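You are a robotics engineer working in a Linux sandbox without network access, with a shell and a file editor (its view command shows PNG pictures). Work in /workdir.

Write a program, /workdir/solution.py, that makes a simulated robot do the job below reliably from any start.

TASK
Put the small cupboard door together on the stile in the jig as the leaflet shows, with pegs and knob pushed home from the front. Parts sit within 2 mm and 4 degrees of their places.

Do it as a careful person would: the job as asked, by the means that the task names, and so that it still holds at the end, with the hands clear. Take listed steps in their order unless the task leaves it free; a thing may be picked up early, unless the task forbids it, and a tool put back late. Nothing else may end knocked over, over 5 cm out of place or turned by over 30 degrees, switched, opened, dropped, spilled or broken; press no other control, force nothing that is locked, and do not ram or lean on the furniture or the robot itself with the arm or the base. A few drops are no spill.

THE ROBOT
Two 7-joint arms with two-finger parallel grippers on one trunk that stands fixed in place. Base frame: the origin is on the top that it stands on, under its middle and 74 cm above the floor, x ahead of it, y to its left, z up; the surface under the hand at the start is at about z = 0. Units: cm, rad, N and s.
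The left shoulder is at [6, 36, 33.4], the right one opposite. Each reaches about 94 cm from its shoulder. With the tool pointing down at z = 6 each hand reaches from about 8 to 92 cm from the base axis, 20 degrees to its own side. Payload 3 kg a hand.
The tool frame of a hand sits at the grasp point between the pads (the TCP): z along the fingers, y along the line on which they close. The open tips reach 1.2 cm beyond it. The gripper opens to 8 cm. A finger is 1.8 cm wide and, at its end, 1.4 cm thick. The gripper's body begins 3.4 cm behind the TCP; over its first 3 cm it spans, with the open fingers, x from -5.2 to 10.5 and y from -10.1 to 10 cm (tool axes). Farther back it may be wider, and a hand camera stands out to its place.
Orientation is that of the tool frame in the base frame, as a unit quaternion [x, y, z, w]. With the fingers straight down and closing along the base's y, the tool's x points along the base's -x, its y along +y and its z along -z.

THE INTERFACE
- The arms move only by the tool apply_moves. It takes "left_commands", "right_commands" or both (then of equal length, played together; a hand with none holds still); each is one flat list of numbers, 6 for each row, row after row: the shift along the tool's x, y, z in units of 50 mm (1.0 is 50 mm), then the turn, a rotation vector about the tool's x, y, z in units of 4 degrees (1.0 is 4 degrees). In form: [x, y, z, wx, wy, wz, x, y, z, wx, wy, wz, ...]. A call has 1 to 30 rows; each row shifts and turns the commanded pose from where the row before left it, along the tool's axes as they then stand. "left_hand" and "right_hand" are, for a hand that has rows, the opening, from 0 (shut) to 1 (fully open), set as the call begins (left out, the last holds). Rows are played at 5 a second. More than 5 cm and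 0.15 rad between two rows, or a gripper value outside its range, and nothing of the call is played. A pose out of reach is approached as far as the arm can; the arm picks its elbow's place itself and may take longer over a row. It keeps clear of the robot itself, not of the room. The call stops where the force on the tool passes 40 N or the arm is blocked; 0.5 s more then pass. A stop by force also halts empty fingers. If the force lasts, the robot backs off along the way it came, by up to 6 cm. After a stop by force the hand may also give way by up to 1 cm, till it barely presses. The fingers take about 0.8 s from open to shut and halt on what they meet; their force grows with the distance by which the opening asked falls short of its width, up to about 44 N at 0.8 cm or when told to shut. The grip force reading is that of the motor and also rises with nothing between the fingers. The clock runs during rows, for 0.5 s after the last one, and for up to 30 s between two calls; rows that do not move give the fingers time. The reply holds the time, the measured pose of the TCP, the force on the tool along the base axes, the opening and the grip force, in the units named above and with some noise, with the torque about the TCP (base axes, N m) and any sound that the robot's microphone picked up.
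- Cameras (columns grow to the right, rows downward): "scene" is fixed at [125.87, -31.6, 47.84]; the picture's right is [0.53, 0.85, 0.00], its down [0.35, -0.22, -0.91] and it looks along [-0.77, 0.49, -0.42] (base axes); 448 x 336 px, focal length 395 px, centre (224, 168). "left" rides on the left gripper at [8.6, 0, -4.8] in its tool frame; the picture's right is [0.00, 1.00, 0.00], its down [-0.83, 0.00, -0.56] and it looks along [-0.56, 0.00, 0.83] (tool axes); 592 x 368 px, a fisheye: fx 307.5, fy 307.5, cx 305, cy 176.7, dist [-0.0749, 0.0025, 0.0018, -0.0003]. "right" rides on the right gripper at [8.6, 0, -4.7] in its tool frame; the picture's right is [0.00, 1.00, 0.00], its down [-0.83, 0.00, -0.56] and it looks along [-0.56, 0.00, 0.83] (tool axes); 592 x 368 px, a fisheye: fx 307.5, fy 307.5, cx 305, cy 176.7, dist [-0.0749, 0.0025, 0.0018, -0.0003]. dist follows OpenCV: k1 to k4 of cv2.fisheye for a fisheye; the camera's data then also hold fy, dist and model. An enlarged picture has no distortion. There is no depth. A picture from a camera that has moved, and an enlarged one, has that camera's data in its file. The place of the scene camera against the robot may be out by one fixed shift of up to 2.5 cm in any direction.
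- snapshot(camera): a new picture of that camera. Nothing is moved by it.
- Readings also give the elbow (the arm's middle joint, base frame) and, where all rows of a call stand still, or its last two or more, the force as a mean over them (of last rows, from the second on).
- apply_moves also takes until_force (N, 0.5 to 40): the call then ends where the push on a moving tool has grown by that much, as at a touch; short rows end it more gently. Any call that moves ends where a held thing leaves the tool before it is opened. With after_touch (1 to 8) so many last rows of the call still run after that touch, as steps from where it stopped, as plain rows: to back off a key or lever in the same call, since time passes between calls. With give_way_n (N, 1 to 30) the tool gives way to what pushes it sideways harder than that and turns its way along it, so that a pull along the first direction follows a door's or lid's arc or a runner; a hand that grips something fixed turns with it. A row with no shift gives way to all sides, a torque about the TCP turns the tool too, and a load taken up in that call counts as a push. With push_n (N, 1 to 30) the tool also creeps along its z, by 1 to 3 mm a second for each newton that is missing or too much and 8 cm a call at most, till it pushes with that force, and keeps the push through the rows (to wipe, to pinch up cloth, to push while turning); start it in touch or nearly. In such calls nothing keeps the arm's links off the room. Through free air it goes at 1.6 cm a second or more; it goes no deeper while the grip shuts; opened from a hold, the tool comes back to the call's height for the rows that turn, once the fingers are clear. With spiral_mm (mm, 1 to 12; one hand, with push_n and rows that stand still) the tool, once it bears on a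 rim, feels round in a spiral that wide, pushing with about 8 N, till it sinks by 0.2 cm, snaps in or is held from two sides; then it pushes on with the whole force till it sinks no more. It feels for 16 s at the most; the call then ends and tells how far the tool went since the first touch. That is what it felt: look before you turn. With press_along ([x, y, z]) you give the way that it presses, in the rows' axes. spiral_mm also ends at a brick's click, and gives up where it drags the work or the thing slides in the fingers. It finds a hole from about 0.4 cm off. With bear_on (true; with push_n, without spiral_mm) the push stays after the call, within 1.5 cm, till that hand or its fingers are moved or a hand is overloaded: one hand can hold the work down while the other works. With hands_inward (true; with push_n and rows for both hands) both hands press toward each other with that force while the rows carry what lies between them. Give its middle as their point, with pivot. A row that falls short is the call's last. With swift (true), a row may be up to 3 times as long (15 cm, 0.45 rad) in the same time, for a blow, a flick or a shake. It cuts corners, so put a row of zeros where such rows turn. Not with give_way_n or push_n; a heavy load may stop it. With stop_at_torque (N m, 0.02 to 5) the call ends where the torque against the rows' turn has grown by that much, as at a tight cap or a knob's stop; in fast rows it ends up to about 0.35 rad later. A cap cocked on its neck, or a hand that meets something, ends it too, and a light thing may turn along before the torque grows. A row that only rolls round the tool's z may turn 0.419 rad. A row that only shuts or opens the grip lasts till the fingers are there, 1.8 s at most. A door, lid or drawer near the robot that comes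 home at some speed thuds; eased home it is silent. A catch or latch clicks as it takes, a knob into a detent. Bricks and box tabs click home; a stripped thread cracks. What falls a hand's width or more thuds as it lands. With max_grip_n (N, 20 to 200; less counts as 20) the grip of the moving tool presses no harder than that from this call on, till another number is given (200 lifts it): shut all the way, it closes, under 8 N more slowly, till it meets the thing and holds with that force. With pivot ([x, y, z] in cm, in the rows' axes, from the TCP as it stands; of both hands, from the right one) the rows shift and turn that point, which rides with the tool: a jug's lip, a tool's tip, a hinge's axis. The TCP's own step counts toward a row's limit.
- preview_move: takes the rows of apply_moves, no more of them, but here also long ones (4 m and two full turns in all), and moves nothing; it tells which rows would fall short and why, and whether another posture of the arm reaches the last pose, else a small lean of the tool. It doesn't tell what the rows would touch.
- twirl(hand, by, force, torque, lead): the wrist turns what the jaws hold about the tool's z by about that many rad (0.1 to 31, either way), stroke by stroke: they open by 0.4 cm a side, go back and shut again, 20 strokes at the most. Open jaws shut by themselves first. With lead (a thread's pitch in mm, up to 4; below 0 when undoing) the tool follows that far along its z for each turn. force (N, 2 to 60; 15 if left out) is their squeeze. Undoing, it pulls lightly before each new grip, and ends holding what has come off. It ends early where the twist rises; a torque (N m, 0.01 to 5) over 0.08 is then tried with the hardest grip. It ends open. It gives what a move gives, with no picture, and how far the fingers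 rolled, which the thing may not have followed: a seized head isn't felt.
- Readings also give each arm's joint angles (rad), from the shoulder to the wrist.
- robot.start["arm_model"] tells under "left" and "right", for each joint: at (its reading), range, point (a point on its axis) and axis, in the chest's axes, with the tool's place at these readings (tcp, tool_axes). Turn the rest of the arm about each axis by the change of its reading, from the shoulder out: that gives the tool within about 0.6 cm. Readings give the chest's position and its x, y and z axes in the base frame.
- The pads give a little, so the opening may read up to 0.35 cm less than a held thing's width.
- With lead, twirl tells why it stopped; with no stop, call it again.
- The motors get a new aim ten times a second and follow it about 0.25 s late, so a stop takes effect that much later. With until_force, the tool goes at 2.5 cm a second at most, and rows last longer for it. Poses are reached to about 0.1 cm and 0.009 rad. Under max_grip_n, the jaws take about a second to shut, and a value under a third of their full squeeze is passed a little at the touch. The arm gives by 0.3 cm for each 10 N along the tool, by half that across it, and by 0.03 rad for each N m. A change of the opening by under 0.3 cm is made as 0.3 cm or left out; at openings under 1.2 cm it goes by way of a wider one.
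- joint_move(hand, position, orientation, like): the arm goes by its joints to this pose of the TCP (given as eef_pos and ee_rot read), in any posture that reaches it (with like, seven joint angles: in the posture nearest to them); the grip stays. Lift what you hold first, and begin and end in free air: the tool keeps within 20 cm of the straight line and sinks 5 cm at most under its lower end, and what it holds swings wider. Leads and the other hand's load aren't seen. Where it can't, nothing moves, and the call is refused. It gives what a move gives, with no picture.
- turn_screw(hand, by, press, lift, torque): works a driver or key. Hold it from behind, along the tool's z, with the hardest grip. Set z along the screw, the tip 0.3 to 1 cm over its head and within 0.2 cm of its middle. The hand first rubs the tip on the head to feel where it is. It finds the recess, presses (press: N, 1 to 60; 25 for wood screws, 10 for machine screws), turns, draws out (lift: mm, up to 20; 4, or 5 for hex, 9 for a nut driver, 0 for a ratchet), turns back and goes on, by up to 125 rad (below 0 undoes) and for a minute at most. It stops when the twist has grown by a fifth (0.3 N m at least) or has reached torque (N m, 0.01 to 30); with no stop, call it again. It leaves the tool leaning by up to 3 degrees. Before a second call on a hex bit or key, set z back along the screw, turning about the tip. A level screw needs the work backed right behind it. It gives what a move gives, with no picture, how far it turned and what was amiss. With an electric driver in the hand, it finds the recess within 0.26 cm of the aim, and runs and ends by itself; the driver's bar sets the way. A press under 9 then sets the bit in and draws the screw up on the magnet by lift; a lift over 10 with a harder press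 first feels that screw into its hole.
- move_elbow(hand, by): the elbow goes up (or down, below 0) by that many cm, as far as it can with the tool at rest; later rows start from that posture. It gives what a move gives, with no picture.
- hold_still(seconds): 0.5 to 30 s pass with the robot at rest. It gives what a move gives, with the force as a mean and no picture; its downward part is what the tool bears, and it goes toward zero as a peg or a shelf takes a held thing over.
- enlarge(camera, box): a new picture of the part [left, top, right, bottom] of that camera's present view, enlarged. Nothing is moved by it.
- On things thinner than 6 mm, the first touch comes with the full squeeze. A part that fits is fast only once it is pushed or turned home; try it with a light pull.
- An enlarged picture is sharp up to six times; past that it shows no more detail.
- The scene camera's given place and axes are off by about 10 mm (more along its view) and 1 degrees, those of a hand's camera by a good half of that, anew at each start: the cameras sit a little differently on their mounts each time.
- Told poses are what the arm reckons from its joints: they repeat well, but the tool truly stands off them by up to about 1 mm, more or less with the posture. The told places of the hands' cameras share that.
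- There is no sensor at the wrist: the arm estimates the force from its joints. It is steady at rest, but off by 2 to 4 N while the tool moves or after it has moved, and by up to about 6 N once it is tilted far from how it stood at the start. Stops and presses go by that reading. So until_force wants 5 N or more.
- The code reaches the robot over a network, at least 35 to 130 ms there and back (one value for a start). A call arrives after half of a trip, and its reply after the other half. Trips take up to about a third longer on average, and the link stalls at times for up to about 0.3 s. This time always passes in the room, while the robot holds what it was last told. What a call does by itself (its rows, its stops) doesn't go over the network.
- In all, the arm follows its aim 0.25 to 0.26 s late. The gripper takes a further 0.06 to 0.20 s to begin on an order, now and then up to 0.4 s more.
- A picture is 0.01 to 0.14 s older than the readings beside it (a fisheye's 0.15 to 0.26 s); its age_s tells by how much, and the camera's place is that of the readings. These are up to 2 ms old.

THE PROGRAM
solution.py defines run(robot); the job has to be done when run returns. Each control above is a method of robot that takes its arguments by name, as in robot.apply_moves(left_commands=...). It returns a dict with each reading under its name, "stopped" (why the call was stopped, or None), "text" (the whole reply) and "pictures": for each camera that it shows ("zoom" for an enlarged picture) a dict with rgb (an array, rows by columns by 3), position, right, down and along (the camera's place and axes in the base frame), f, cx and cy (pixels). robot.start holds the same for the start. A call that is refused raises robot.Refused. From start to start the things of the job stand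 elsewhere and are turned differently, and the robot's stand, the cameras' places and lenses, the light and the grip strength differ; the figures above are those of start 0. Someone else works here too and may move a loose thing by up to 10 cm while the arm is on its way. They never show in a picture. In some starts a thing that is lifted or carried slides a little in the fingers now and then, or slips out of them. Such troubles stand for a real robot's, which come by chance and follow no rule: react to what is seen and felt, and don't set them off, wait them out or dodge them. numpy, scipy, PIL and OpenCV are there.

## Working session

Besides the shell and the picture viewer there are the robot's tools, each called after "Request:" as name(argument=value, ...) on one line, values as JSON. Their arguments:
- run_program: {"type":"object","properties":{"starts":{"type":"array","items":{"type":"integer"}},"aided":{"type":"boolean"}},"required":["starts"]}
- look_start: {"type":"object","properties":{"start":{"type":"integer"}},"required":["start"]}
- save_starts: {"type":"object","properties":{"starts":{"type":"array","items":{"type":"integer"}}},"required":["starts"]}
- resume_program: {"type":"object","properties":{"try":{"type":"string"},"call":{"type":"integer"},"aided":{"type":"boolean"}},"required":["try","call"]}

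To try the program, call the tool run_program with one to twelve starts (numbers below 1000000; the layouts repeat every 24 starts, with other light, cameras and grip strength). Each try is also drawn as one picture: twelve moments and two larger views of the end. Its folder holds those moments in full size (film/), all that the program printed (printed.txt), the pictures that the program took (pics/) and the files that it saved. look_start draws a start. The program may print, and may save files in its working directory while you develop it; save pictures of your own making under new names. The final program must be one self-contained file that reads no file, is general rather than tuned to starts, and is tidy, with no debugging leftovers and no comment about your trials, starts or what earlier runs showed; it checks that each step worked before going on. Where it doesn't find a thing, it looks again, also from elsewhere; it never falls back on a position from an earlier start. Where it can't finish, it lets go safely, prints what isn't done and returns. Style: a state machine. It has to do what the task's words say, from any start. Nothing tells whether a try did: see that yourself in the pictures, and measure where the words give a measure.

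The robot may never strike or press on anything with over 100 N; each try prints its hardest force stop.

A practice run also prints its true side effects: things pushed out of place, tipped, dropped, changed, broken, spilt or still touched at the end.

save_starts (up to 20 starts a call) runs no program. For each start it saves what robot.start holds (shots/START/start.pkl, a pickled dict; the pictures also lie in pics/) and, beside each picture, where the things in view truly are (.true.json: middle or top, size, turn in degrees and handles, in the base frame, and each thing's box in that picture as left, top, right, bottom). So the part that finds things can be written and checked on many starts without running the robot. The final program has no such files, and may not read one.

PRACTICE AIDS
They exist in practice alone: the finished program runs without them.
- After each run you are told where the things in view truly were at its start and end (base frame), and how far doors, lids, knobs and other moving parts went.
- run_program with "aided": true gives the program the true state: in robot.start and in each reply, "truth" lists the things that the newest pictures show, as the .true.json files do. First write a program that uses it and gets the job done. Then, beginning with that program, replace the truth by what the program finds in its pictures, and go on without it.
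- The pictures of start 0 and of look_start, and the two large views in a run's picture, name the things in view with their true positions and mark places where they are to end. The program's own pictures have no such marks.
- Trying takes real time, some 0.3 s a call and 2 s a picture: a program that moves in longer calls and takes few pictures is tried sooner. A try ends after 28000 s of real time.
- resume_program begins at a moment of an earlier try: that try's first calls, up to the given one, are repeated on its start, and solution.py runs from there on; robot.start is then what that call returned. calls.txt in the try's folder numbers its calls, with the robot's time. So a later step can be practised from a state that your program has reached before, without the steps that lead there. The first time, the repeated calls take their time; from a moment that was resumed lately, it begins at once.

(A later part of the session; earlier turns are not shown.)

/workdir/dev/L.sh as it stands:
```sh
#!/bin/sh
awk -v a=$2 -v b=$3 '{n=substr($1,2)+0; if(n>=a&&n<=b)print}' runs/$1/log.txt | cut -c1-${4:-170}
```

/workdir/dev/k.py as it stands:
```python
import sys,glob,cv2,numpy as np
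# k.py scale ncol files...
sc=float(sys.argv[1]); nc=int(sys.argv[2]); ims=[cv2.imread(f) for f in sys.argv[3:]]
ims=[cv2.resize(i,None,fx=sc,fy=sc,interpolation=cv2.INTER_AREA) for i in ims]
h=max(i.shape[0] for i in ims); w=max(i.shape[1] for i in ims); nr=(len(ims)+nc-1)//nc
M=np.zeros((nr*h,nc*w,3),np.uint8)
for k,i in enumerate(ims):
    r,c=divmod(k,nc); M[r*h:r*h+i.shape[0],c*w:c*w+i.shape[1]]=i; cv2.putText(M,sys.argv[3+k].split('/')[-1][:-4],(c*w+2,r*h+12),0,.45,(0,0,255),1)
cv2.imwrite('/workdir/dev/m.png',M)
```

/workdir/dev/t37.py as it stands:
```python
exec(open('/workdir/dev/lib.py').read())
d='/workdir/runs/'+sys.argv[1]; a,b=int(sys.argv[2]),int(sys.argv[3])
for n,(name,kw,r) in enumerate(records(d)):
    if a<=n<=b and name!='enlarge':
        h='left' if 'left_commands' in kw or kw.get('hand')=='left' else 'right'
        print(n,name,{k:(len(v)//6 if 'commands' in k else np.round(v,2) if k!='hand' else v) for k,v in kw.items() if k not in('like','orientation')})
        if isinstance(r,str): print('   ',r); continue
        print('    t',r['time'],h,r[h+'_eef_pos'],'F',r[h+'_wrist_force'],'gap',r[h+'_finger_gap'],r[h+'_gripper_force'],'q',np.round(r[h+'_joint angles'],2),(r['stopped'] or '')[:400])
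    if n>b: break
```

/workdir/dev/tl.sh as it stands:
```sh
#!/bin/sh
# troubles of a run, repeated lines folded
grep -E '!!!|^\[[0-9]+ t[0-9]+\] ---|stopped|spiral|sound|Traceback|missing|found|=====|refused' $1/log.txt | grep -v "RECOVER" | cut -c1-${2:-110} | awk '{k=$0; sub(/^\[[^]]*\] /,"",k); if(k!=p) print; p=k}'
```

Request:
run_program(starts=[0,2,3,4,7,10,13,17,20,21], aided=true)

```text
start 0: the program ran to its end; ended at 919 s after 583 calls; force stops 0; side effects: none; picture: runs/031_start0/film.png
truly, at the start (base frame, cm): knob stile middle [58.3, 11.7, 3.0], turned 135.0 degrees; end rail middle [83.5, -5.2, 2.4], turned -178.0 degrees; middle rail middle [78.7, -0.8, 8.3], turned -57.0 degrees; end rail middle [49.4, -10.2, 2.4], turned -151.0 degrees; cherry door panel middle [30.1, 18.7, 6.5], turned 135.0 degrees; cherry door panel middle [24.8, 13.4, 6.5], turned 135.0 degrees; walnut peg middle [45.4, 24.8, 3.2], turned 135.0 degrees; walnut peg middle [42.2, 28.0, 3.2], turned 135.0 degrees; walnut peg middle [39.0, 31.2, 3.2], turned 135.0 degrees; walnut peg middle [35.8, 34.4, 3.2], turned 135.0 degrees; walnut door knob middle [36.2, 24.9, 3.2], turned 135.0 degrees; hinge stile middle [47.0, 0.3, 6.0], turned 135.0 degrees; door board middle [50.6, 3.9, 3.6], turned 135.0 degrees; cupboard door leaflet middle [27.8, -17.7, 13.3], turned 127.0 degrees
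truly, at the end (base frame, cm): knob stile middle [46.9, 0.3, 18.2], turned 135.0 degrees; end rail middle [39.9, 7.3, 12.1], turned -45.0 degrees; middle rail middle [47.0, 0.3, 12.1], turned -45.0 degrees; end rail middle [54.0, -6.8, 12.1], turned 135.0 degrees; cherry door panel middle [50.5, -3.3, 12.1], turned 135.0 degrees; cherry door panel middle [43.4, 3.8, 12.1], turned 135.0 degrees; walnut peg middle [40.3, 7.9, 6.3], turned 136.0 degrees; walnut peg middle [54.5, -6.2, 17.9], turned 138.0 degrees; walnut peg middle [54.5, -6.2, 6.3], turned 136.0 degrees; walnut peg middle [40.4, 7.8, 17.9], turned 136.0 degrees; walnut door knob middle [47.9, 1.2, 17.8], turned 135.0 degrees
The door is together.
real 1513 cpu 232

start 2: the program ran to its end; ended at 800 s after 528 calls; force stops 0; side effects: none; picture: runs/031_start2/film.png
truly, at the start (base frame, cm): knob stile middle [61.9, 29.3, 3.0], turned 135.0 degrees; end rail middle [61.2, 2.6, 2.4], turned 135.0 degrees; middle rail middle [76.4, 7.7, 2.4], turned -134.0 degrees; end rail middle [63.5, 12.4, 2.4], turned 62.0 degrees; cherry door panel middle [33.6, 36.4, 6.5], turned 135.0 degrees; cherry door panel middle [28.3, 31.1, 6.5], turned 135.0 degrees; walnut peg middle [48.9, 42.5, 3.2], turned 135.0 degrees; walnut peg middle [45.7, 45.7, 3.2], turned 135.0 degrees; walnut peg middle [42.5, 48.9, 3.2], turned 135.0 degrees; walnut peg middle [39.4, 52.1, 3.2], turned 135.0 degrees; walnut door knob middle [39.8, 42.6, 3.2], turned 135.0 degrees; hinge stile middle [50.6, 18.0, 6.0], turned 135.0 degrees; door board middle [54.1, 21.6, 3.6], turned 135.0 degrees; cupboard door leaflet middle [27.4, 5.0, 13.3], turned 132.0 degrees
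truly, at the end (base frame, cm): knob stile middle [50.4, 17.9, 18.2], turned 135.0 degrees; end rail middle [57.4, 10.8, 12.1], turned 134.0 degrees; middle rail middle [50.4, 17.9, 12.1], turned 135.0 degrees; end rail middle [43.3, 25.0, 12.1], turned -45.0 degrees; cherry door panel middle [53.9, 14.3, 12.1], turned 135.0 degrees; cherry door panel middle [46.8, 21.5, 12.1], turned 135.0 degrees; walnut peg middle [57.9, 11.3, 6.3], turned 136.0 degrees; walnut peg middle [43.9, 25.5, 6.3], turned 135.0 degrees; walnut peg middle [57.9, 11.3, 17.9], turned 137.0 degrees; walnut peg middle [43.9, 25.5, 17.9], turned 137.0 degrees; walnut door knob middle [51.3, 18.8, 17.9], turned 136.0 degrees; folded orange t-shirt middle [44.4, -51.8, 3.1], turned -44.0 degrees
The door is together.
real 1350 cpu 192

start 3: the program ran to its end; ended at 824 s after 496 calls; force stops 0; side effects: none; picture: runs/031_start3/film.png
truly, at the start (base frame, cm): knob stile middle [54.8, 15.2, 3.0], turned 135.0 degrees; end rail middle [41.2, -6.3, 2.4], turned -133.0 degrees; middle rail middle [64.3, -13.6, 8.3], turned 11.0 degrees; end rail middle [70.0, -12.0, 2.4], turned -35.0 degrees; cherry door panel middle [26.5, 22.3, 6.5], turned 135.0 degrees; cherry door panel middle [21.2, 17.0, 6.5], turned 135.0 degrees; walnut peg middle [41.8, 28.4, 3.2], turned 135.0 degrees; walnut peg middle [38.6, 31.6, 3.2], turned 135.0 degrees; walnut peg middle [35.5, 34.8, 3.2], turned 135.0 degrees; walnut peg middle [32.3, 37.9, 3.2], turned 135.0 degrees; walnut door knob middle [32.7, 28.5, 3.2], turned 135.0 degrees; hinge stile middle [43.5, 3.9, 6.0], turned 135.0 degrees; door board middle [47.0, 7.4, 3.6], turned 135.0 degrees
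truly, at the end (base frame, cm): knob stile middle [43.5, 3.8, 18.2], turned 135.0 degrees; end rail middle [36.5, 10.9, 12.1], turned -45.0 degrees; middle rail middle [43.5, 3.8, 12.1], turned 135.0 degrees; end rail middle [50.6, -3.3, 12.1], turned 135.0 degrees; cherry door panel middle [47.0, 0.3, 12.1], turned 135.0 degrees; cherry door panel middle [40.0, 7.3, 12.1], turned 135.0 degrees; walnut peg middle [53.9, -0.1, 2.1], turned 137.0 degrees; walnut peg middle [38.7, 31.5, 3.2], turned 132.0 degrees; walnut peg middle [35.5, 34.7, 3.2], turned 132.0 degrees; walnut peg middle [32.3, 37.9, 3.2], turned 132.0 degrees; walnut door knob middle [32.7, 28.4, 3.2], turned 134.0 degrees
Not done: peg, peg, peg, peg, knob (no place to lay the peg down)
real 1413 cpu 256

start 4: the program ran to its end; ended at 1084 s after 672 calls; force stops 0; side effects: none; picture: runs/031_start4/film.png
truly, at the start (base frame, cm): knob stile middle [61.9, 29.3, 3.0], turned 135.0 degrees; end rail middle [74.3, 24.9, 2.4], turned -174.0 degrees; middle rail middle [48.7, 10.3, 4.4], turned -120.0 degrees; end rail middle [49.4, 8.8, 2.4], turned 55.0 degrees; cherry door panel middle [33.6, 36.4, 6.5], turned 135.0 degrees; cherry door panel middle [28.3, 31.1, 6.5], turned 135.0 degrees; walnut peg middle [48.9, 42.5, 3.2], turned 135.0 degrees; walnut peg middle [45.7, 45.7, 3.2], turned 135.0 degrees; walnut peg middle [42.5, 48.9, 3.2], turned 135.0 degrees; walnut peg middle [39.4, 52.1, 3.2], turned 135.0 degrees; walnut door knob middle [39.8, 42.6, 3.2], turned 135.0 degrees; hinge stile middle [50.6, 18.0, 6.0], turned 135.0 degrees; door board middle [54.1, 21.6, 3.6], turned 135.0 degrees; cupboard door leaflet middle [25.7, 3.0, 13.3], turned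 144.0 degrees
truly, at the end (base frame, cm): knob stile middle [49.5, 16.9, 18.2], turned 136.0 degrees; end rail middle [42.3, 23.9, 12.1], turned -44.0 degrees; middle rail middle [49.5, 16.9, 12.1], turned -44.0 degrees; end rail middle [56.6, 9.9, 12.1], turned 136.0 degrees; cherry door panel middle [53.1, 13.4, 12.1], turned 136.0 degrees; cherry door panel middle [45.9, 20.4, 12.1], turned 136.0 degrees; walnut peg middle [57.2, 10.5, 17.9], turned 139.0 degrees; walnut peg middle [57.2, 10.5, 6.3], turned 137.0 degrees; walnut peg middle [42.8, 24.5, 17.9], turned 137.0 degrees; walnut peg middle [42.9, 24.5, 6.3], turned 135.0 degrees; walnut door knob middle [50.4, 17.8, 17.8], turned 135.0 degrees; folded orange t-shirt middle [44.4, -51.8, 3.1], turned -44.0 degrees
The door is together.
real 1772 cpu 257

start 7: the program ran to its end; ended at 897 s after 567 calls; force stops 0; side effects: none; picture: runs/031_start7/film.png
truly, at the start (base frame, cm): knob stile middle [54.8, 8.1, 3.0], turned 135.0 degrees; end rail middle [67.9, -12.5, 8.3], turned 15.0 degrees; middle rail middle [70.4, -18.3, 2.4], turned 140.0 degrees; end rail middle [63.2, -6.1, 2.4], turned 49.0 degrees; cherry door panel middle [26.5, 15.2, 6.5], turned 135.0 degrees; cherry door panel middle [21.2, 9.9, 6.5], turned 135.0 degrees; walnut peg middle [41.8, 21.3, 3.2], turned 135.0 degrees; walnut peg middle [38.6, 24.5, 3.2], turned 135.0 degrees; walnut peg middle [35.5, 27.7, 3.2], turned 135.0 degrees; walnut peg middle [32.3, 30.9, 3.2], turned 135.0 degrees; walnut door knob middle [32.7, 21.4, 3.2], turned 135.0 degrees; hinge stile middle [43.5, -3.2, 6.0], turned 135.0 degrees; door board middle [47.0, 0.3, 3.6], turned 135.0 degrees; cupboard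 door leaflet middle [27.3, -22.1, 13.3], turned 134.0 degrees
truly, at the end (base frame, cm): knob stile middle [43.3, -3.3, 18.2], turned 135.0 degrees; end rail middle [50.3, -10.5, 12.1], turned 135.0 degrees; middle rail middle [43.3, -3.3, 12.1], turned 135.0 degrees; end rail middle [36.2, 3.8, 12.1], turned -45.0 degrees; cherry door panel middle [46.8, -6.9, 12.1], turned 135.0 degrees; cherry door panel middle [39.7, 0.2, 12.1], turned -45.0 degrees; walnut peg middle [50.8, -9.9, 6.3], turned 136.0 degrees; walnut peg middle [50.8, -9.9, 17.9], turned 136.0 degrees; walnut peg middle [36.7, 4.2, 6.3], turned 136.0 degrees; walnut peg middle [36.7, 4.3, 17.9], turned 138.0 degrees; walnut door knob middle [44.2, -2.4, 17.8], turned 135.0 degrees
The door is together.
real 1518 cpu 218

start 10: the program ran to its end; ended at 863 s after 569 calls; force stops 0; side effects: none; picture: runs/031_start10/film.png
truly, at the start (base frame, cm): knob stile middle [54.8, 8.1, 3.0], turned 135.0 degrees; end rail middle [74.2, -16.8, 2.4], turned -66.0 degrees; middle rail middle [60.4, -6.9, 2.4], turned 65.0 degrees; end rail middle [81.2, -10.3, 2.4], turned -121.0 degrees; cherry door panel middle [26.5, 15.2, 6.5], turned 135.0 degrees; cherry door panel middle [21.2, 9.9, 6.5], turned 135.0 degrees; walnut peg middle [41.8, 21.3, 3.2], turned 135.0 degrees; walnut peg middle [38.6, 24.5, 3.2], turned 135.0 degrees; walnut peg middle [35.5, 27.7, 3.2], turned 135.0 degrees; walnut peg middle [32.3, 30.9, 3.2], turned 135.0 degrees; walnut door knob middle [32.7, 21.4, 3.2], turned 135.0 degrees; hinge stile middle [43.5, -3.2, 6.0], turned 135.0 degrees; door board middle [47.0, 0.3, 3.6], turned 135.0 degrees
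truly, at the end (base frame, cm): knob stile middle [43.5, -3.2, 18.2], turned 135.0 degrees; end rail middle [36.4, 3.8, 12.1], turned -45.0 degrees; middle rail middle [43.5, -3.2, 12.1], turned -45.0 degrees; end rail middle [50.6, -10.3, 12.1], turned 135.0 degrees; cherry door panel middle [47.1, -6.8, 12.1], turned 135.0 degrees; cherry door panel middle [39.9, 0.3, 12.1], turned 135.0 degrees; walnut peg middle [51.1, -9.8, 6.3], turned 136.0 degrees; walnut peg middle [36.9, 4.3, 6.3], turned 136.0 degrees; walnut peg middle [51.1, -9.8, 17.9], turned 133.0 degrees; walnut peg middle [37.0, 4.4, 17.9], turned 135.0 degrees; walnut door knob middle [44.4, -2.3, 17.8], turned 136.0 degrees
The door is together.
real 1532 cpu 228

start 13: the program ran to its end; ended at 889 s after 578 calls; force stops 0; side effects: none; picture: runs/031_start13/film.png
truly, at the start (base frame, cm): knob stile middle [54.8, 15.2, 3.0], turned 135.0 degrees; end rail middle [38.7, -8.0, 2.4], turned 15.0 degrees; middle rail middle [68.7, -19.1, 2.4], turned 74.0 degrees; end rail middle [70.9, 7.0, 8.3], turned -91.0 degrees; cherry door panel middle [26.5, 22.3, 6.5], turned 135.0 degrees; cherry door panel middle [21.2, 17.0, 6.5], turned 135.0 degrees; walnut peg middle [41.8, 28.4, 3.2], turned 135.0 degrees; walnut peg middle [38.6, 31.6, 3.2], turned 135.0 degrees; walnut peg middle [35.5, 34.8, 3.2], turned 135.0 degrees; walnut peg middle [32.3, 37.9, 3.2], turned 135.0 degrees; walnut door knob middle [32.7, 28.5, 3.2], turned 135.0 degrees; hinge stile middle [43.5, 3.9, 6.0], turned 135.0 degrees; door board middle [47.0, 7.4, 3.6], turned 135.0 degrees; cupboard door leaflet middle [27.4, -24.9, 13.3], turned 123.0 degrees
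truly, at the end (base frame, cm): knob stile middle [43.4, 3.8, 18.2], turned 135.0 degrees; end rail middle [36.3, 10.8, 12.1], turned -45.0 degrees; middle rail middle [43.4, 3.8, 12.1], turned 135.0 degrees; end rail middle [50.5, -3.3, 12.1], turned 135.0 degrees; cherry door panel middle [47.0, 0.2, 12.1], turned 135.0 degrees; cherry door panel middle [39.8, 7.3, 12.1], turned 135.0 degrees; walnut peg middle [36.8, 11.3, 6.3], turned 135.0 degrees; walnut peg middle [51.1, -2.7, 17.9], turned 136.0 degrees; walnut peg middle [51.0, -2.7, 6.3], turned 136.0 degrees; walnut peg middle [36.8, 11.4, 17.9], turned 138.0 degrees; walnut door knob middle [44.4, 4.7, 17.8], turned 136.0 degrees
The door is together.
real 1495 cpu 206

start 17: the program ran to its end; ended at 969 s after 607 calls; force stops 0; side effects: none; picture: runs/031_start17/film.png
truly, at the start (base frame, cm): knob stile middle [54.8, 8.1, 3.0], turned 135.0 degrees; end rail middle [41.3, -26.4, 5.0], turned 83.0 degrees; middle rail middle [63.3, 7.5, 2.4], turned 47.0 degrees; end rail middle [37.6, -17.9, 1.0], turned -130.0 degrees; cherry door panel middle [26.5, 15.2, 6.5], turned 135.0 degrees; cherry door panel middle [21.2, 9.9, 6.5], turned 135.0 degrees; walnut peg middle [41.8, 21.3, 3.2], turned 135.0 degrees; walnut peg middle [38.6, 24.5, 3.2], turned 135.0 degrees; walnut peg middle [35.5, 27.7, 3.2], turned 135.0 degrees; walnut peg middle [32.3, 30.9, 3.2], turned 135.0 degrees; walnut door knob middle [32.7, 21.4, 3.2], turned 135.0 degrees; hinge stile middle [43.5, -3.2, 6.0], turned 135.0 degrees; door board middle [47.0, 0.3, 3.6], turned 135.0 degrees
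truly, at the end (base frame, cm): knob stile middle [43.4, -3.3, 18.2], turned 135.0 degrees; end rail middle [50.5, -10.4, 12.1], turned 135.0 degrees; middle rail middle [43.4, -3.4, 12.1], turned -44.0 degrees; end rail middle [36.3, 3.7, 12.1], turned -45.0 degrees; cherry door panel middle [47.0, -6.9, 12.1], turned 135.0 degrees; cherry door panel middle [39.8, 0.2, 12.1], turned 135.0 degrees; walnut peg middle [36.8, 4.2, 6.3], turned 136.0 degrees; walnut peg middle [51.0, -9.9, 6.3], turned 136.0 degrees; walnut peg middle [51.0, -9.8, 17.9], turned 135.0 degrees; walnut peg middle [36.8, 4.2, 17.9], turned 136.0 degrees; walnut door knob middle [44.3, -2.4, 17.8], turned 136.0 degrees
The door is together.
real 1568 cpu 234

start 20: the program ran to its end; ended at 932 s after 588 calls; force stops 0; side effects: none; picture: runs/031_start20/film.png
truly, at the start (base frame, cm): knob stile middle [61.9, 29.3, 3.0], turned 135.0 degrees; end rail middle [66.7, -9.0, 2.4], turned -78.0 degrees; middle rail middle [68.1, 28.8, 2.4], turned 60.0 degrees; end rail middle [50.7, 10.0, 2.4], turned 59.0 degrees; cherry door panel middle [33.6, 36.4, 6.5], turned 135.0 degrees; cherry door panel middle [28.3, 31.1, 6.5], turned 135.0 degrees; walnut peg middle [48.9, 42.5, 3.2], turned 135.0 degrees; walnut peg middle [45.7, 45.7, 3.2], turned 135.0 degrees; walnut peg middle [42.5, 48.9, 3.2], turned 135.0 degrees; walnut peg middle [39.4, 52.1, 3.2], turned 135.0 degrees; walnut door knob middle [39.8, 42.6, 3.2], turned 135.0 degrees; hinge stile middle [50.6, 18.0, 6.0], turned 135.0 degrees; door board middle [54.1, 21.6, 3.6], turned 135.0 degrees
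truly, at the end (base frame, cm): knob stile middle [50.3, 17.7, 18.2], turned 135.0 degrees; end rail middle [43.3, 24.8, 12.1], turned -45.0 degrees; middle rail middle [50.3, 17.7, 12.1], turned -45.0 degrees; end rail middle [57.4, 10.7, 12.1], turned 135.0 degrees; cherry door panel middle [53.9, 14.2, 12.1], turned 135.0 degrees; cherry door panel middle [46.8, 21.3, 12.1], turned 135.0 degrees; walnut peg middle [57.9, 11.1, 17.9], turned 138.0 degrees; walnut peg middle [57.8, 11.2, 6.3], turned 136.0 degrees; walnut peg middle [43.8, 25.3, 6.3], turned 136.0 degrees; walnut peg middle [43.7, 25.3, 17.9], turned 138.0 degrees; walnut door knob middle [51.2, 18.6, 17.9], turned 136.0 degrees; folded orange t-shirt middle [44.4, -51.8, 3.1], turned -44.0 degrees
The door is together.
real 1515 cpu 229

start 21: the program ran to its end; ended at 924 s after 577 calls; force stops 0; side effects: none; picture: runs/031_start21/film.png
truly, at the start (base frame, cm): knob stile middle [54.8, 15.2, 3.0], turned 135.0 degrees; end rail middle [66.0, -22.5, 8.3], turned 172.0 degrees; middle rail middle [45.6, -19.0, 1.6], turned 137.0 degrees; end rail middle [73.4, -9.1, 2.4], turned -39.0 degrees; cherry door panel middle [26.5, 22.3, 6.5], turned 135.0 degrees; cherry door panel middle [21.2, 17.0, 6.5], turned 135.0 degrees; walnut peg middle [41.8, 28.4, 3.2], turned 135.0 degrees; walnut peg middle [38.7, 31.6, 3.2], turned 135.0 degrees; walnut peg middle [35.5, 34.7, 3.2], turned 135.0 degrees; walnut peg middle [32.3, 37.9, 3.2], turned 135.0 degrees; walnut door knob middle [32.7, 28.5, 3.2], turned 135.0 degrees; hinge stile middle [43.5, 3.9, 6.0], turned 135.0 degrees; door board middle [47.0, 7.4, 3.6], turned 135.0 degrees
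truly, at the end (base frame, cm): knob stile middle [43.5, 3.8, 18.2], turned 135.0 degrees; end rail middle [50.6, -3.3, 12.1], turned 135.0 degrees; middle rail middle [43.4, 3.8, 12.1], turned 135.0 degrees; end rail middle [36.4, 10.9, 12.1], turned -45.0 degrees; cherry door panel middle [47.0, 0.2, 12.1], turned 135.0 degrees; cherry door panel middle [39.9, 7.3, 12.1], turned 135.0 degrees; walnut peg middle [36.9, 11.3, 6.3], turned 135.0 degrees; walnut peg middle [51.1, -2.7, 6.3], turned 136.0 degrees; walnut peg middle [51.0, -2.7, 17.9], turned 136.0 degrees; walnut peg middle [36.9, 11.4, 17.9], turned 136.0 degrees; walnut door knob middle [44.4, 4.8, 17.8], turned 136.0 degrees
The door is together.
real 1661 cpu 269
```

```bash
cd /workdir; dev/tl.sh runs/031_start3 150 | tail -32; for s in 0 2 4 7 10 13 17 20 21; do echo == $s; grep -E '!!!|sound|spiral' runs/031_start$s/log.txt | cut -c1-120; done
```

```text
[31 t48] --- SORT
[56 t125] --- SLIDE
[56 t125] ===== slide left [-5.603 13.827  2.418 -1.192 -1.235  1.224] [-17.603  13.827   2.418  -1.192  -1.235   1.224]
[72 t167] ===== lay rail right 1.4 True x [-0.5    0.866  0.   ] z [ 0.  0. -1.] at [-15.5    -3.732   3.1  ]
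[84 t197] --- LAY_DOWN
[97 t213] ===== middle rail right 0.7 True x [-0.     1.    -0.001] z [ 0.    -0.001 -1.   ] at [-0.011  5.023 15.918]
[107 t231]    [apply_moves stopped] stopped in row 5 (right hand): the held thing left the tool; the commanded pose is no
[107 t231] !!! trouble in TAKE the rail did not come up
[110 t235]    [joint_move stopped] stopped (right hand): the held thing left the tool; the commanded pose is now the mea
[110 t235] !!! trouble in INSERT the right arm was stopped on its way: stopped (right hand): the held thing left the tool; the commanded pose is now t
[113 t240] --- SURVEY
[143 t286] found rail [-18.887   7.863   3.059   0.678   1.617   1.868]
[144 t286] --- SORT
[157 t317] ===== lay rail right 1.2 True x [0.25  0.933 0.259] z [ 0.067  0.25  -0.966] at [-33.    4.    3.1]
[166 t341]    [apply_moves stopped] stopped in row 5 (right hand): the held thing left the tool; the commanded pose is no
[166 t341] !!! trouble in TAKE the rail did not come up
[170 t347] ===== lay rail right 1.1 True x [0.683 0.683 0.259] z [ 0.183  0.183 -0.966] at [-31.5  12.    3.1]
[179 t367] --- LAY_DOWN
[190 t376] ===== middle rail right 1.5 True x [ 0.    -0.709 -0.705] z [ 0.001  0.705 -0.709] at [-0.014  4.319 14.128]
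[227 t428] ===== end rail left 3.7 True x [-0.001 -0.497  0.868] z [ 0.    -0.868 -0.497] at [ 9.989  5.705 10.13 ]
[240 t456]    [apply_moves stopped] stopped in row 5 (left hand): the held thing left the tool; the commanded pose is now
[240 t456] !!! trouble in TAKE the rail did not come up
[245 t464] ===== end rail left 3.2 True x [ 0.    -0.503 -0.865] z [ 0.001  0.865 -0.503] at [-10.012   4.316  12.121]
[283 t516] ===== end rail left 3.6 True x [-0.001 -0.497  0.868] z [ 0.    -0.868 -0.497] at [ 9.989  5.705 10.13 ]
[327 t573] ===== panel right 0.5 True x [-1.     0.    -0.001] z [ 0.001 -0.003 -1.   ] at [-5.014  5.024 15.122]
[369 t636] ===== panel right 0.9 True x [-1.     0.    -0.001] z [ 0.001 -0.003 -1.   ] at [ 4.986  5.021 15.129]
[411 t702] ===== knob stile left 0.4 True x [ 1.    -0.     0.001] z [ 0.001 -0.003 -1.   ] at [-0.016  5.033 18.625]
[450 t758] ===== peg left 1.9 True x [ 0.    -0.768 -0.64 ] z [ 0.001  0.64  -0.768] at [-10.009   2.238   6.518]
[473 t791] !!! trouble in INSERT the peg does not go in
[478 t799] !!! trouble in CHOOSE no place to lay the peg down
[491 t812] --- GIVE_UP
[494 t820] --- FINISH
== 0
[163 t308] !!! trouble in TAKE the rail did not come up
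[256 t444] !!! trouble in TAKE the panel did not come up
== 2
== 4
== 7
[92 t204] !!! trouble in INSERT the rail does not go in
== 10
[70 t141] !!! trouble in INSERT the rail does not go in
[321 t504] !!! trouble in INSERT the peg does not go in
[519 t780] !!! trouble in INSERT the door is not where it was
== 13
[231 t390] !!! trouble in INSERT the panel does not go in
== 17
== 20
[286 t481] !!! trouble in INSERT the panel does not go in
== 21
```

```bash
cd /workdir; dev/L.sh 031_start3 450 500; dev/L.sh 031_start3 100 113; python3 dev/t37.py 031_start3 104 111; ls runs/031_start3/k | tail -6; python3 dev/k.py 0.85 1 runs/031_start3/k/046[0-9]_measure.jpg runs/031_start3/k/047*_measure.jpg
```

```text
[450 t758] track 0.84 0.85 [-0.017  0.015  0.001]
[450 t758] ===== peg left 1.9 True x [ 0.    -0.768 -0.64 ] z [ 0.001  0.64  -0.768] at [-10.009   2.238   6.518]
[455 t767]   align 0.78 0.44>0.71 [-0.148  0.021  0.072] 
[455 t767] seek peg 0.92 [ 0.059 -0.035 -0.012  0.067  0.07  -0.047]
[458 t773] shut 1.2 1.3 [-1.2  0.4  2.2] 22.8
[464 t784] helper 3.1 [-12.529  -0.106  14.902]
[467 t784]   align 0.91 0.88>0.88 [-0.162 -0.029  0.086] helper 0.86>0.86 [-0.105 -0.04  -0.077]
[467 t784] seek peg 0.91 [ 0.062  0.084 -0.128  0.001 -0.017  0.004]
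[467 t784] measure peg 0.83 door 0.9 hand [ 0.035  0.094 -0.113  0.003 -0.013  0.007] 0
[471 t787]   align 0.91 0.74>0.88 [-0.102  0.041  0.172] helper 0.87>0.87 [-0.152 -0.047 -0.082]
[471 t787] seek peg 0.77 0.94 [-0.193 -0.031  0.028  0.024  0.049  0.017]
[471 t787] measure peg 0.89 door 0.91 hand [-0.191  0.105 -0.082  0.036  0.049  0.032] 0
[473 t791] pushed 10 left 1.702 [-1.439  0.829  1.789] [0.02  0.    0.011]
[473 t791] !!! trouble in INSERT the peg does not go in
[473 t791] --- RECOVER
[478 t799] track 0.87 0.85 [-0.012  0.058  0.001]
[478 t799] !!! trouble in CHOOSE no place to lay the peg down
[478 t799] --- RECOVER
[481 t804] track 0.86 0.85 [-0.015 -0.008 -0.001]
[481 t804] !!! trouble in CHOOSE no place to lay the peg down
[481 t804] --- RECOVER
[483 t805] track 0.86 0.85 [-0.014 -0.005 -0.   ]
[483 t805] !!! trouble in CHOOSE no place to lay the peg down
[483 t805] --- RECOVER
[485 t807] track 0.86 0.85 [-0.015 -0.005 -0.   ]
[485 t807] !!! trouble in CHOOSE no place to lay the peg down
[485 t807] --- RECOVER
[487 t809] track 0.87 0.85 [-0.015 -0.006 -0.001]
[487 t809] !!! trouble in CHOOSE no place to lay the peg down
[487 t809] --- RECOVER
[489 t811] track 0.86 0.85 [-0.016 -0.005 -0.001]
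[489 t811] !!! trouble in CHOOSE no place to lay the peg down
[489 t811] --- RECOVER
[491 t812] track 0.86 0.85 [-0.015 -0.006 -0.   ]
[491 t812] !!! trouble in CHOOSE no place to lay the peg down
[491 t812] --- GIVE_UP
[494 t820] --- FINISH
[103 t225]   align 0.92 0.91>0.91 [ 0.01  -0.028  0.017] 
[103 t225] seek rail 0.86 [-0.003 -0.003 -0.033 -0.    -0.001 -0.009]
[106 t230] shut 3.18 3.2 [ 3.  -2.8  3.5] 22.8
[107 t231]    [apply_moves stopped] stopped in row 5 (right hand): the held thing left the tool; the commanded pose is no
[107 t231] !!! trouble in TAKE the rail did not come up
[107 t231] --- RECOVER
[109 t233] track 0.86 0.83 [ 0.024  0.002 -0.   ]
[110 t235]    [joint_move stopped] stopped (right hand): the held thing left the tool; the commanded pose is now the mea
[110 t235] !!! trouble in INSERT the right arm was stopped on its way: stopped (right hand): the held thing left the tool; the commanded pose is now the measured one
[110 t235] --- RECOVER
[113 t240] --- SURVEY
104 apply_moves {'right_commands': 3}
    t 226.9 right [64.32, -13.57, 15.73] F [2.5, -2.7, 2.1] gap 5.34 0.1 q [ 0.41  0.44 -0.05  1.93  0.03  0.76 -1.4 ] 
105 apply_moves {'until_force': np.int64(9), 'right_commands': 7}
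    t 228.9 right [64.3, -13.54, 12.24] F [3.0, -2.8, 3.3] gap 5.34 0.1 q [ 0.41  0.51 -0.04  1.93  0.03  0.7  -1.4 ] 
106 apply_moves {'right_hand': np.float64(0.0), 'right_commands': 1}
    t 230.0 right [64.3, -13.54, 12.25] F [3.0, -2.8, 3.5] gap 3.18 22.8 q [ 0.41  0.51 -0.04  1.93  0.03  0.7  -1.4 ] 
107 apply_moves {'right_commands': 6}
    t 231.4 right [64.29, -13.57, 16.39] F [3.2, -1.1, 1.2] gap 1.95 23.4 q [ 0.4   0.44 -0.04  1.93  0.02  0.78 -1.4 ] stopped in row 5 (right hand): the held thing left the tool; the commanded pose is now the measured one
108 hold_still {'seconds': np.float64(1.0)}
    t 233.0 right [64.29, -13.56, 16.38] F [3.1, -1.0, 1.4] gap 1.95 22.8 q [ 0.4   0.44 -0.04  1.93  0.02  0.78 -1.4 ] 
110 joint_move {'hand': 'right', 'position': array([53.7 , -0.83, 22.3 ])}
    t 234.7 right [59.97, -7.18, 19.17] F [1.2, 3.1, 3.0] gap 0.0 16.1 q [ 0.53  0.35 -0.04  1.98  0.02  0.8  -0.98] stopped (right hand): the held thing left the tool; the commanded pose is now the measured one
111 hold_still {'seconds': np.float64(1.0)}
    t 236.3 right [60.13, -7.56, 19.03] F [2.5, -0.7, 2.8] gap 0.0 16.6 q [ 0.53  0.35 -0.05  1.98  0.02  0.8  -0.98] 
0455_refit.jpg
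0455_refit.pkl
0467_measure.jpg
0467_measure.pkl
0471_measure.jpg
0471_measure.pkl
```

View /workdir/dev/m.png

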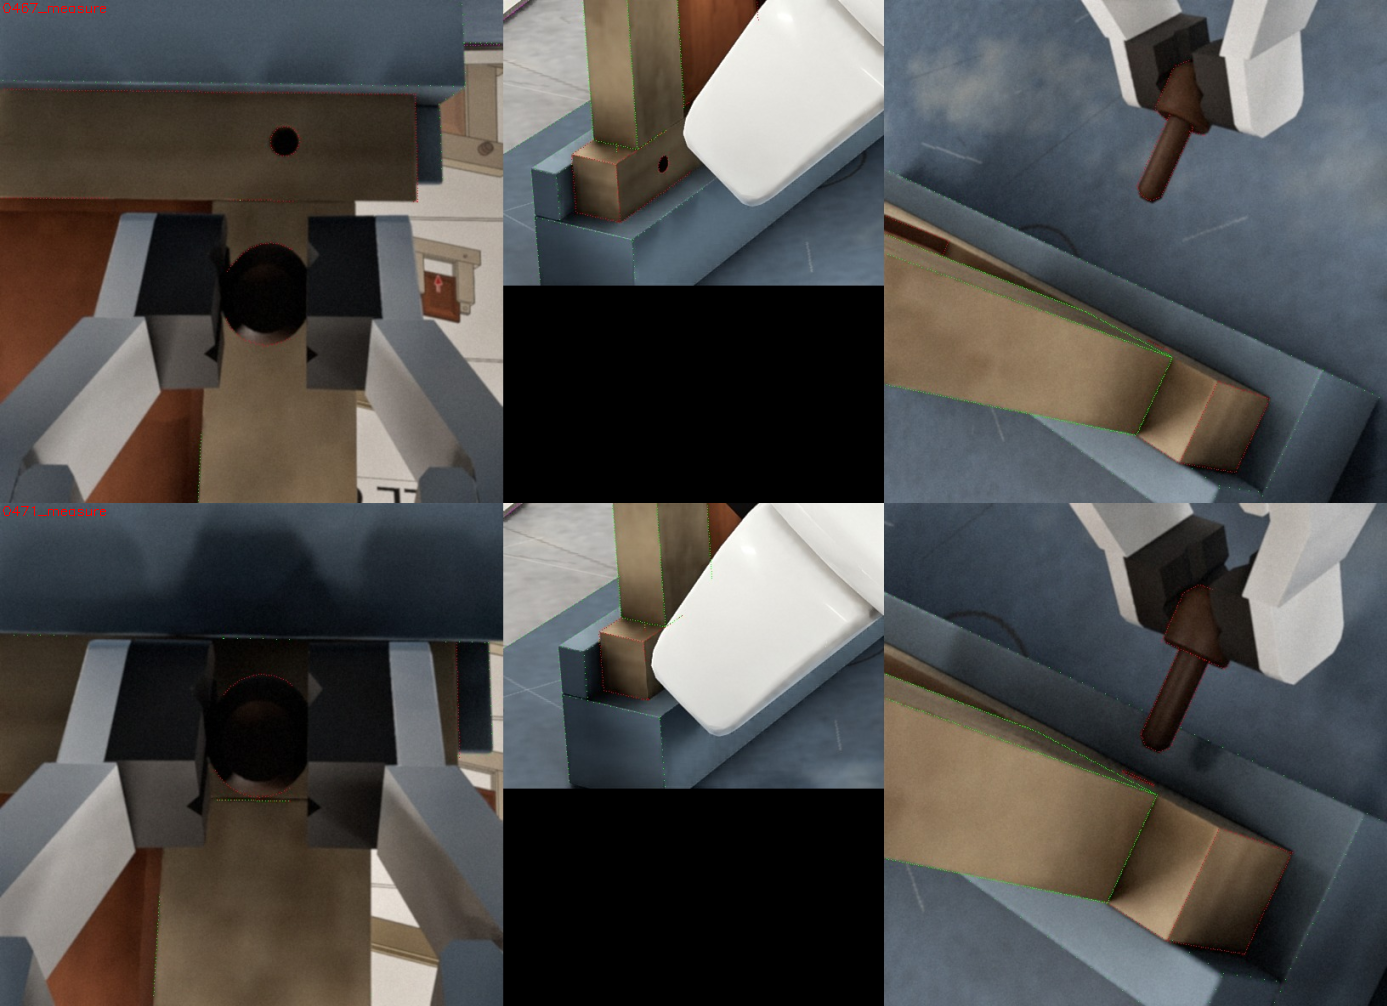

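```bash
cd /workdir; dev/L.sh 031_start7 78 104 | grep -v align; echo; dev/L.sh 031_start10 58 82| grep -v align; echo; dev/L.sh 031_start10 310 335; echo; dev/L.sh 031_start10 508 530; echo; dev/L.sh 031_start13 220 245| grep -v align; echo;  dev/L.sh 031_start20 275 300| grep -v align; grep track runs/031_start4/log.txt | awk '{printf "%s %s %s %s | ", $1,$6,$7,$8}'
```

```text
[80 t174] shut 3.15 3.2 [ 0.5 -0.2  2.8] 43.3
[85 t186] no way for the helper
[87 t186] seek rail 0.9 [-0.025  0.051 -0.05  -0.002  0.011  0.   ]
[87 t186] measure rail 0.94 door 0.97 hand [-0.035  0.069  0.018 -0.001  0.012 -0.002] 0
[90 t201] measure rail 0.94 door 0.95 hand [-0.022  0.069  0.036  0.     0.011 -0.001] 2
[92 t204] pushed 10 left 2.284 [-0.913 -0.498  1.303] [-0.023  0.014  0.   ]
[92 t204] !!! trouble in INSERT the rail does not go in
[92 t204] --- RECOVER
[95 t207] track 0.9 0.87 [ 0.01  -0.005 -0.   ]
[98 t214] helper 4.2 [ 24.094 -24.012   2.863]
[101 t214] seek rail 0.74 0.74 0.73 0.74 [ 0.051  0.023 -0.032  0.004 -0.005 -0.016]
[101 t214] measure rail 0.96 door 0.97 hand [0.023 0.075 0.001 0.007 0.007 0.   ] 0

[58 t111] shut 3.14 3.2 [ 1.9 -0.7  0.3] 31.4
[63 t121] no way for the helper
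[65 t121] seek rail 0.79 0.78 0.78 0.78 [-0.121 -0.035 -0.057 -0.006  0.009 -0.011]
[65 t121] measure rail 0.88 door 0.97 hand [-0.162 -0.036  0.025 -0.007  0.014 -0.01 ] 0
[68 t137] seek rail 0.63 0.56 0.58 0.57 [ 0.007  0.044  0.058 -0.001  0.008  0.   ]
[68 t137] measure rail 0.74 door 0.81 hand [-0.177  0.006  0.125 -0.006  0.027 -0.008] 0
[70 t141] pushed 10 left 2.17 [-0.422 -0.151  0.8  ] [ 0.017 -0.065 -0.   ]
[70 t141] !!! trouble in INSERT the rail does not go in
[70 t141] --- RECOVER
[73 t144] track 0.86 0.87 [ 0.04  -0.001  0.   ]
[76 t151] helper 4.9 [31.113 -8.351 11.532]
[79 t151] seek rail 0.82 [ 0.068  0.    -0.201  0.011 -0.023 -0.001]
[79 t151] measure rail 0.89 door 0.94 hand [-0.119  0.025 -0.054  0.005  0.004 -0.006] 0

[312 t495] helper 3.0 [-12.527  -0.012  14.99 ]
[315 t495]   align 0.93 0.91>0.91 [-0.144 -0.041  0.083] helper 0.86>0.86 [-0.101 -0.059 -0.11 ]
[315 t495] seek peg 0.89 [ 0.067 -0.004 -0.104  0.002 -0.024  0.   ]
[315 t495] measure peg 0.92 door 0.92 hand [ 0.017 -0.001 -0.081 -0.001 -0.014 -0.005] 0
[319 t498]   align 0.96 0.68>0.86 [-0.135  0.015  0.104] helper 0.85>0.85 [-0.093 -0.079 -0.183]
[319 t498] seek peg 0.94 [ 0.001 -0.049  0.028  0.009  0.007  0.01 ]
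[319 t498] measure peg 0.94 door 0.96 hand [-0.    -0.04  -0.042  0.008 -0.003  0.005] 0
[321 t504] pushed 10 left 1.671 [0.703 0.853 0.091] [ 0.07  -0.     0.008]
[321 t504] !!! trouble in INSERT the peg does not go in
[321 t504] --- RECOVER
[326 t511] track 0.88 0.87 [0.008 0.055 0.001]
[329 t517] helper 3.0 [-12.437  -0.007  15.064]
[332 t517]   align 0.92 0.93>0.93 [-0.158 -0.048  0.078] helper 0.84>0.85 [-0.098 -0.001 -0.145]
[332 t517] seek peg 0.94 [ 0.129  0.079 -0.122 -0.01  -0.003 -0.011]
[332 t517] measure peg 0.97 door 0.92 hand [ 0.062  0.046 -0.13  -0.005  0.005 -0.009] 0

[510 t770]   align 0.9 0.90>0.90 [-0.015 -0.138 -0.034] helper 0.86>0.86 [ 0.078 -0.009 -0.105]
[510 t770] seek knob 0.72 0.73 0.74 0.76 [-0.005 -0.021  0.203  0.031  0.042  0.004]
[510 t770] measure knob 0.73 door 0.89 hand [ 0.024 -0.014  0.173  0.032  0.043  0.004] 0
[514 t774]   align 0.91 0.90>0.90 [-0.016 -0.169  0.059] helper 0.84>0.84 [ 0.125 -0.117 -0.112]
[514 t774] seek knob 0.63 0.64 0.63 0.64 [ 0.063  0.015 -0.05   0.017 -0.074  0.009]
[514 t774] measure knob 0.68 door 0.9 hand [ 0.077 -0.008  0.121  0.049 -0.027  0.015] 0
[516 t780] pushed 7 left 0.965 [ 1.695 -5.375  0.5  ] [-0.024  0.     0.125]
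[519 t780]   align 0.5 0.69>0.69 [-0.032  0.212 -0.209] helper 0.24>0.33 [ 0.112 -0.118  0.238]
[519 t780] seek knob 0.49 0.45 0.54 0.49 [-0.608 -0.126  0.46   0.036  0.053  0.007]
[519 t780] measure knob 0.56 door 0.52 hand [-0.541 -0.124  0.583  0.084  0.038  0.025] 0
[519 t780] !!! trouble in INSERT the door is not where it was
[519 t780] --- RECOVER
[524 t793] track 0.85 0.87 [ 0.014 -0.02  -0.001]
[528 t800] helper 3.7 [16.787 -9.714  1.641]

[220 t373] helper 2.6 [  6.983 -26.014   2.416]
[223 t373] seek panel 0.74 0.72 0.78 0.78 [ 0.088 -0.09   0.001 -0.017 -0.019 -0.   ]
[223 t373] measure panel 0.84 door 0.88 hand [ 0.075 -0.1    0.014 -0.017 -0.018  0.002] 0
[227 t377] measure panel 0.84 door 0.87 hand [ 0.051 -0.108  0.02  -0.018 -0.018  0.001] 3
[229 t382] pushed 10 left 9.928 [-0.213 -0.069  0.7  ] [-0.046 -0.041  0.   ]
[231 t390] pushed 10 left 0.398 [-1.207 -2.895  1.105] [0.017 0.043 0.   ]
[231 t390] !!! trouble in INSERT the panel does not go in
[231 t390] --- RECOVER
[233 t397] aim? right [-0.167  0.188  0.015  0.002 -0.003 -0.004]
[236 t401] track 0.92 0.94 [-0.009  0.003  0.   ]
[237 t402] aim? right [-0.138  0.161  0.004 -0.001 -0.003 -0.003]
[240 t409] helper 2.6 [  5.082 -19.039   1.804]
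[243 t409] seek panel 0.83 [-0.027  0.003  0.376  0.012  0.008 -0.001]
[243 t409] measure panel 0.72 door 0.89 hand [ 0.055 -0.111  0.355 -0.005 -0.014  0.002] 0

[276 t468] helper 2.7 [  0.008 -26.932   2.263]
[279 t468] seek panel 0.89 [ 0.079 -0.012  0.258 -0.001  0.018 -0.007]
[279 t468] measure panel 0.91 door 0.8 hand [ 0.138 -0.013  0.22  -0.001  0.018 -0.005] 0
[283 t473] seek panel 0.91 [-0.019  0.038  0.111 -0.002 -0.002 -0.004]
[283 t473] measure panel 0.9 door 0.82 hand [ 0.12   0.021  0.321 -0.003  0.016 -0.008] 0
[285 t479] pushed 10 left 9.939 [-0.212  1.768  0.197] [ 0.01   0.036 -0.   ]
[286 t481] pushed 10 left 9.429 [-1.34   1.2   -2.104] [ 0.025 -0.092 -0.   ]
[286 t481] !!! trouble in INSERT the panel does not go in
[286 t481] --- RECOVER
[291 t490] track 0.88 0.86 [ 0.005 -0.007  0.   ]
[294 t497] helper 2.8 [  6.973 -25.992   2.231]
[297 t497] seek panel 0.79 0.78 0.79 0.78 [-0.043 -0.019 -0.036 -0.005  0.01   0.002]
[297 t497] measure panel 0.78 door 0.84 hand [ 0.11   0.002  0.296 -0.007  0.025 -0.005] 0
[31 [0. 0. 0.] | [53 [ 0.007 -0.006 | [80 [0. 0.002 0. | [102 [-0. 0. -0.] | [117 [-0.006 -0.004 -0. | [148 [0. 0.013 0. | [156 [-0.005 0.025 0.001] | [187 [ 0.007 -0.004 | [194 [ 0.003 0.006 | [225 [0.002 0.079 0.001] | [232 [-0.004 0.004 -0.001] | [273 [-0.002 0.045 0.001] | [280 [-0.012 -0.003 0. | [316 [ 0.008 0.021 | [323 [0.009 0.034 0.001] | [353 [ 0.015 0.012 | [360 [-0.001 0.025 0.001] | [394 [-0.019 0.353 -0.009] | [415 [ 0.01 0.107 | [434 [-0.005 0.082 -0.003] | [440 [0.005 0. 0. | [467 [0.006 0.115 0.004] | [486 [0.036 0.345 0.008] | [506 [0.047 0.598 0.014] | [512 [-0.003 -0.008 0. | [543 [-0.021 -0.018 -0.001] | [557 [-0.013 -0.036 -0.001] | [562 [-0.02 -0.027 -0.001] | [594 [-0.003 -0.026 -0. | [609 [ 0. -0.025 | [614 [-0.002 -0.027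 -0. | [647 [ 0.007 -0.008 | [661 [ 0.005 -0.02 | [666 [ 0.006 -0.009 | 
```

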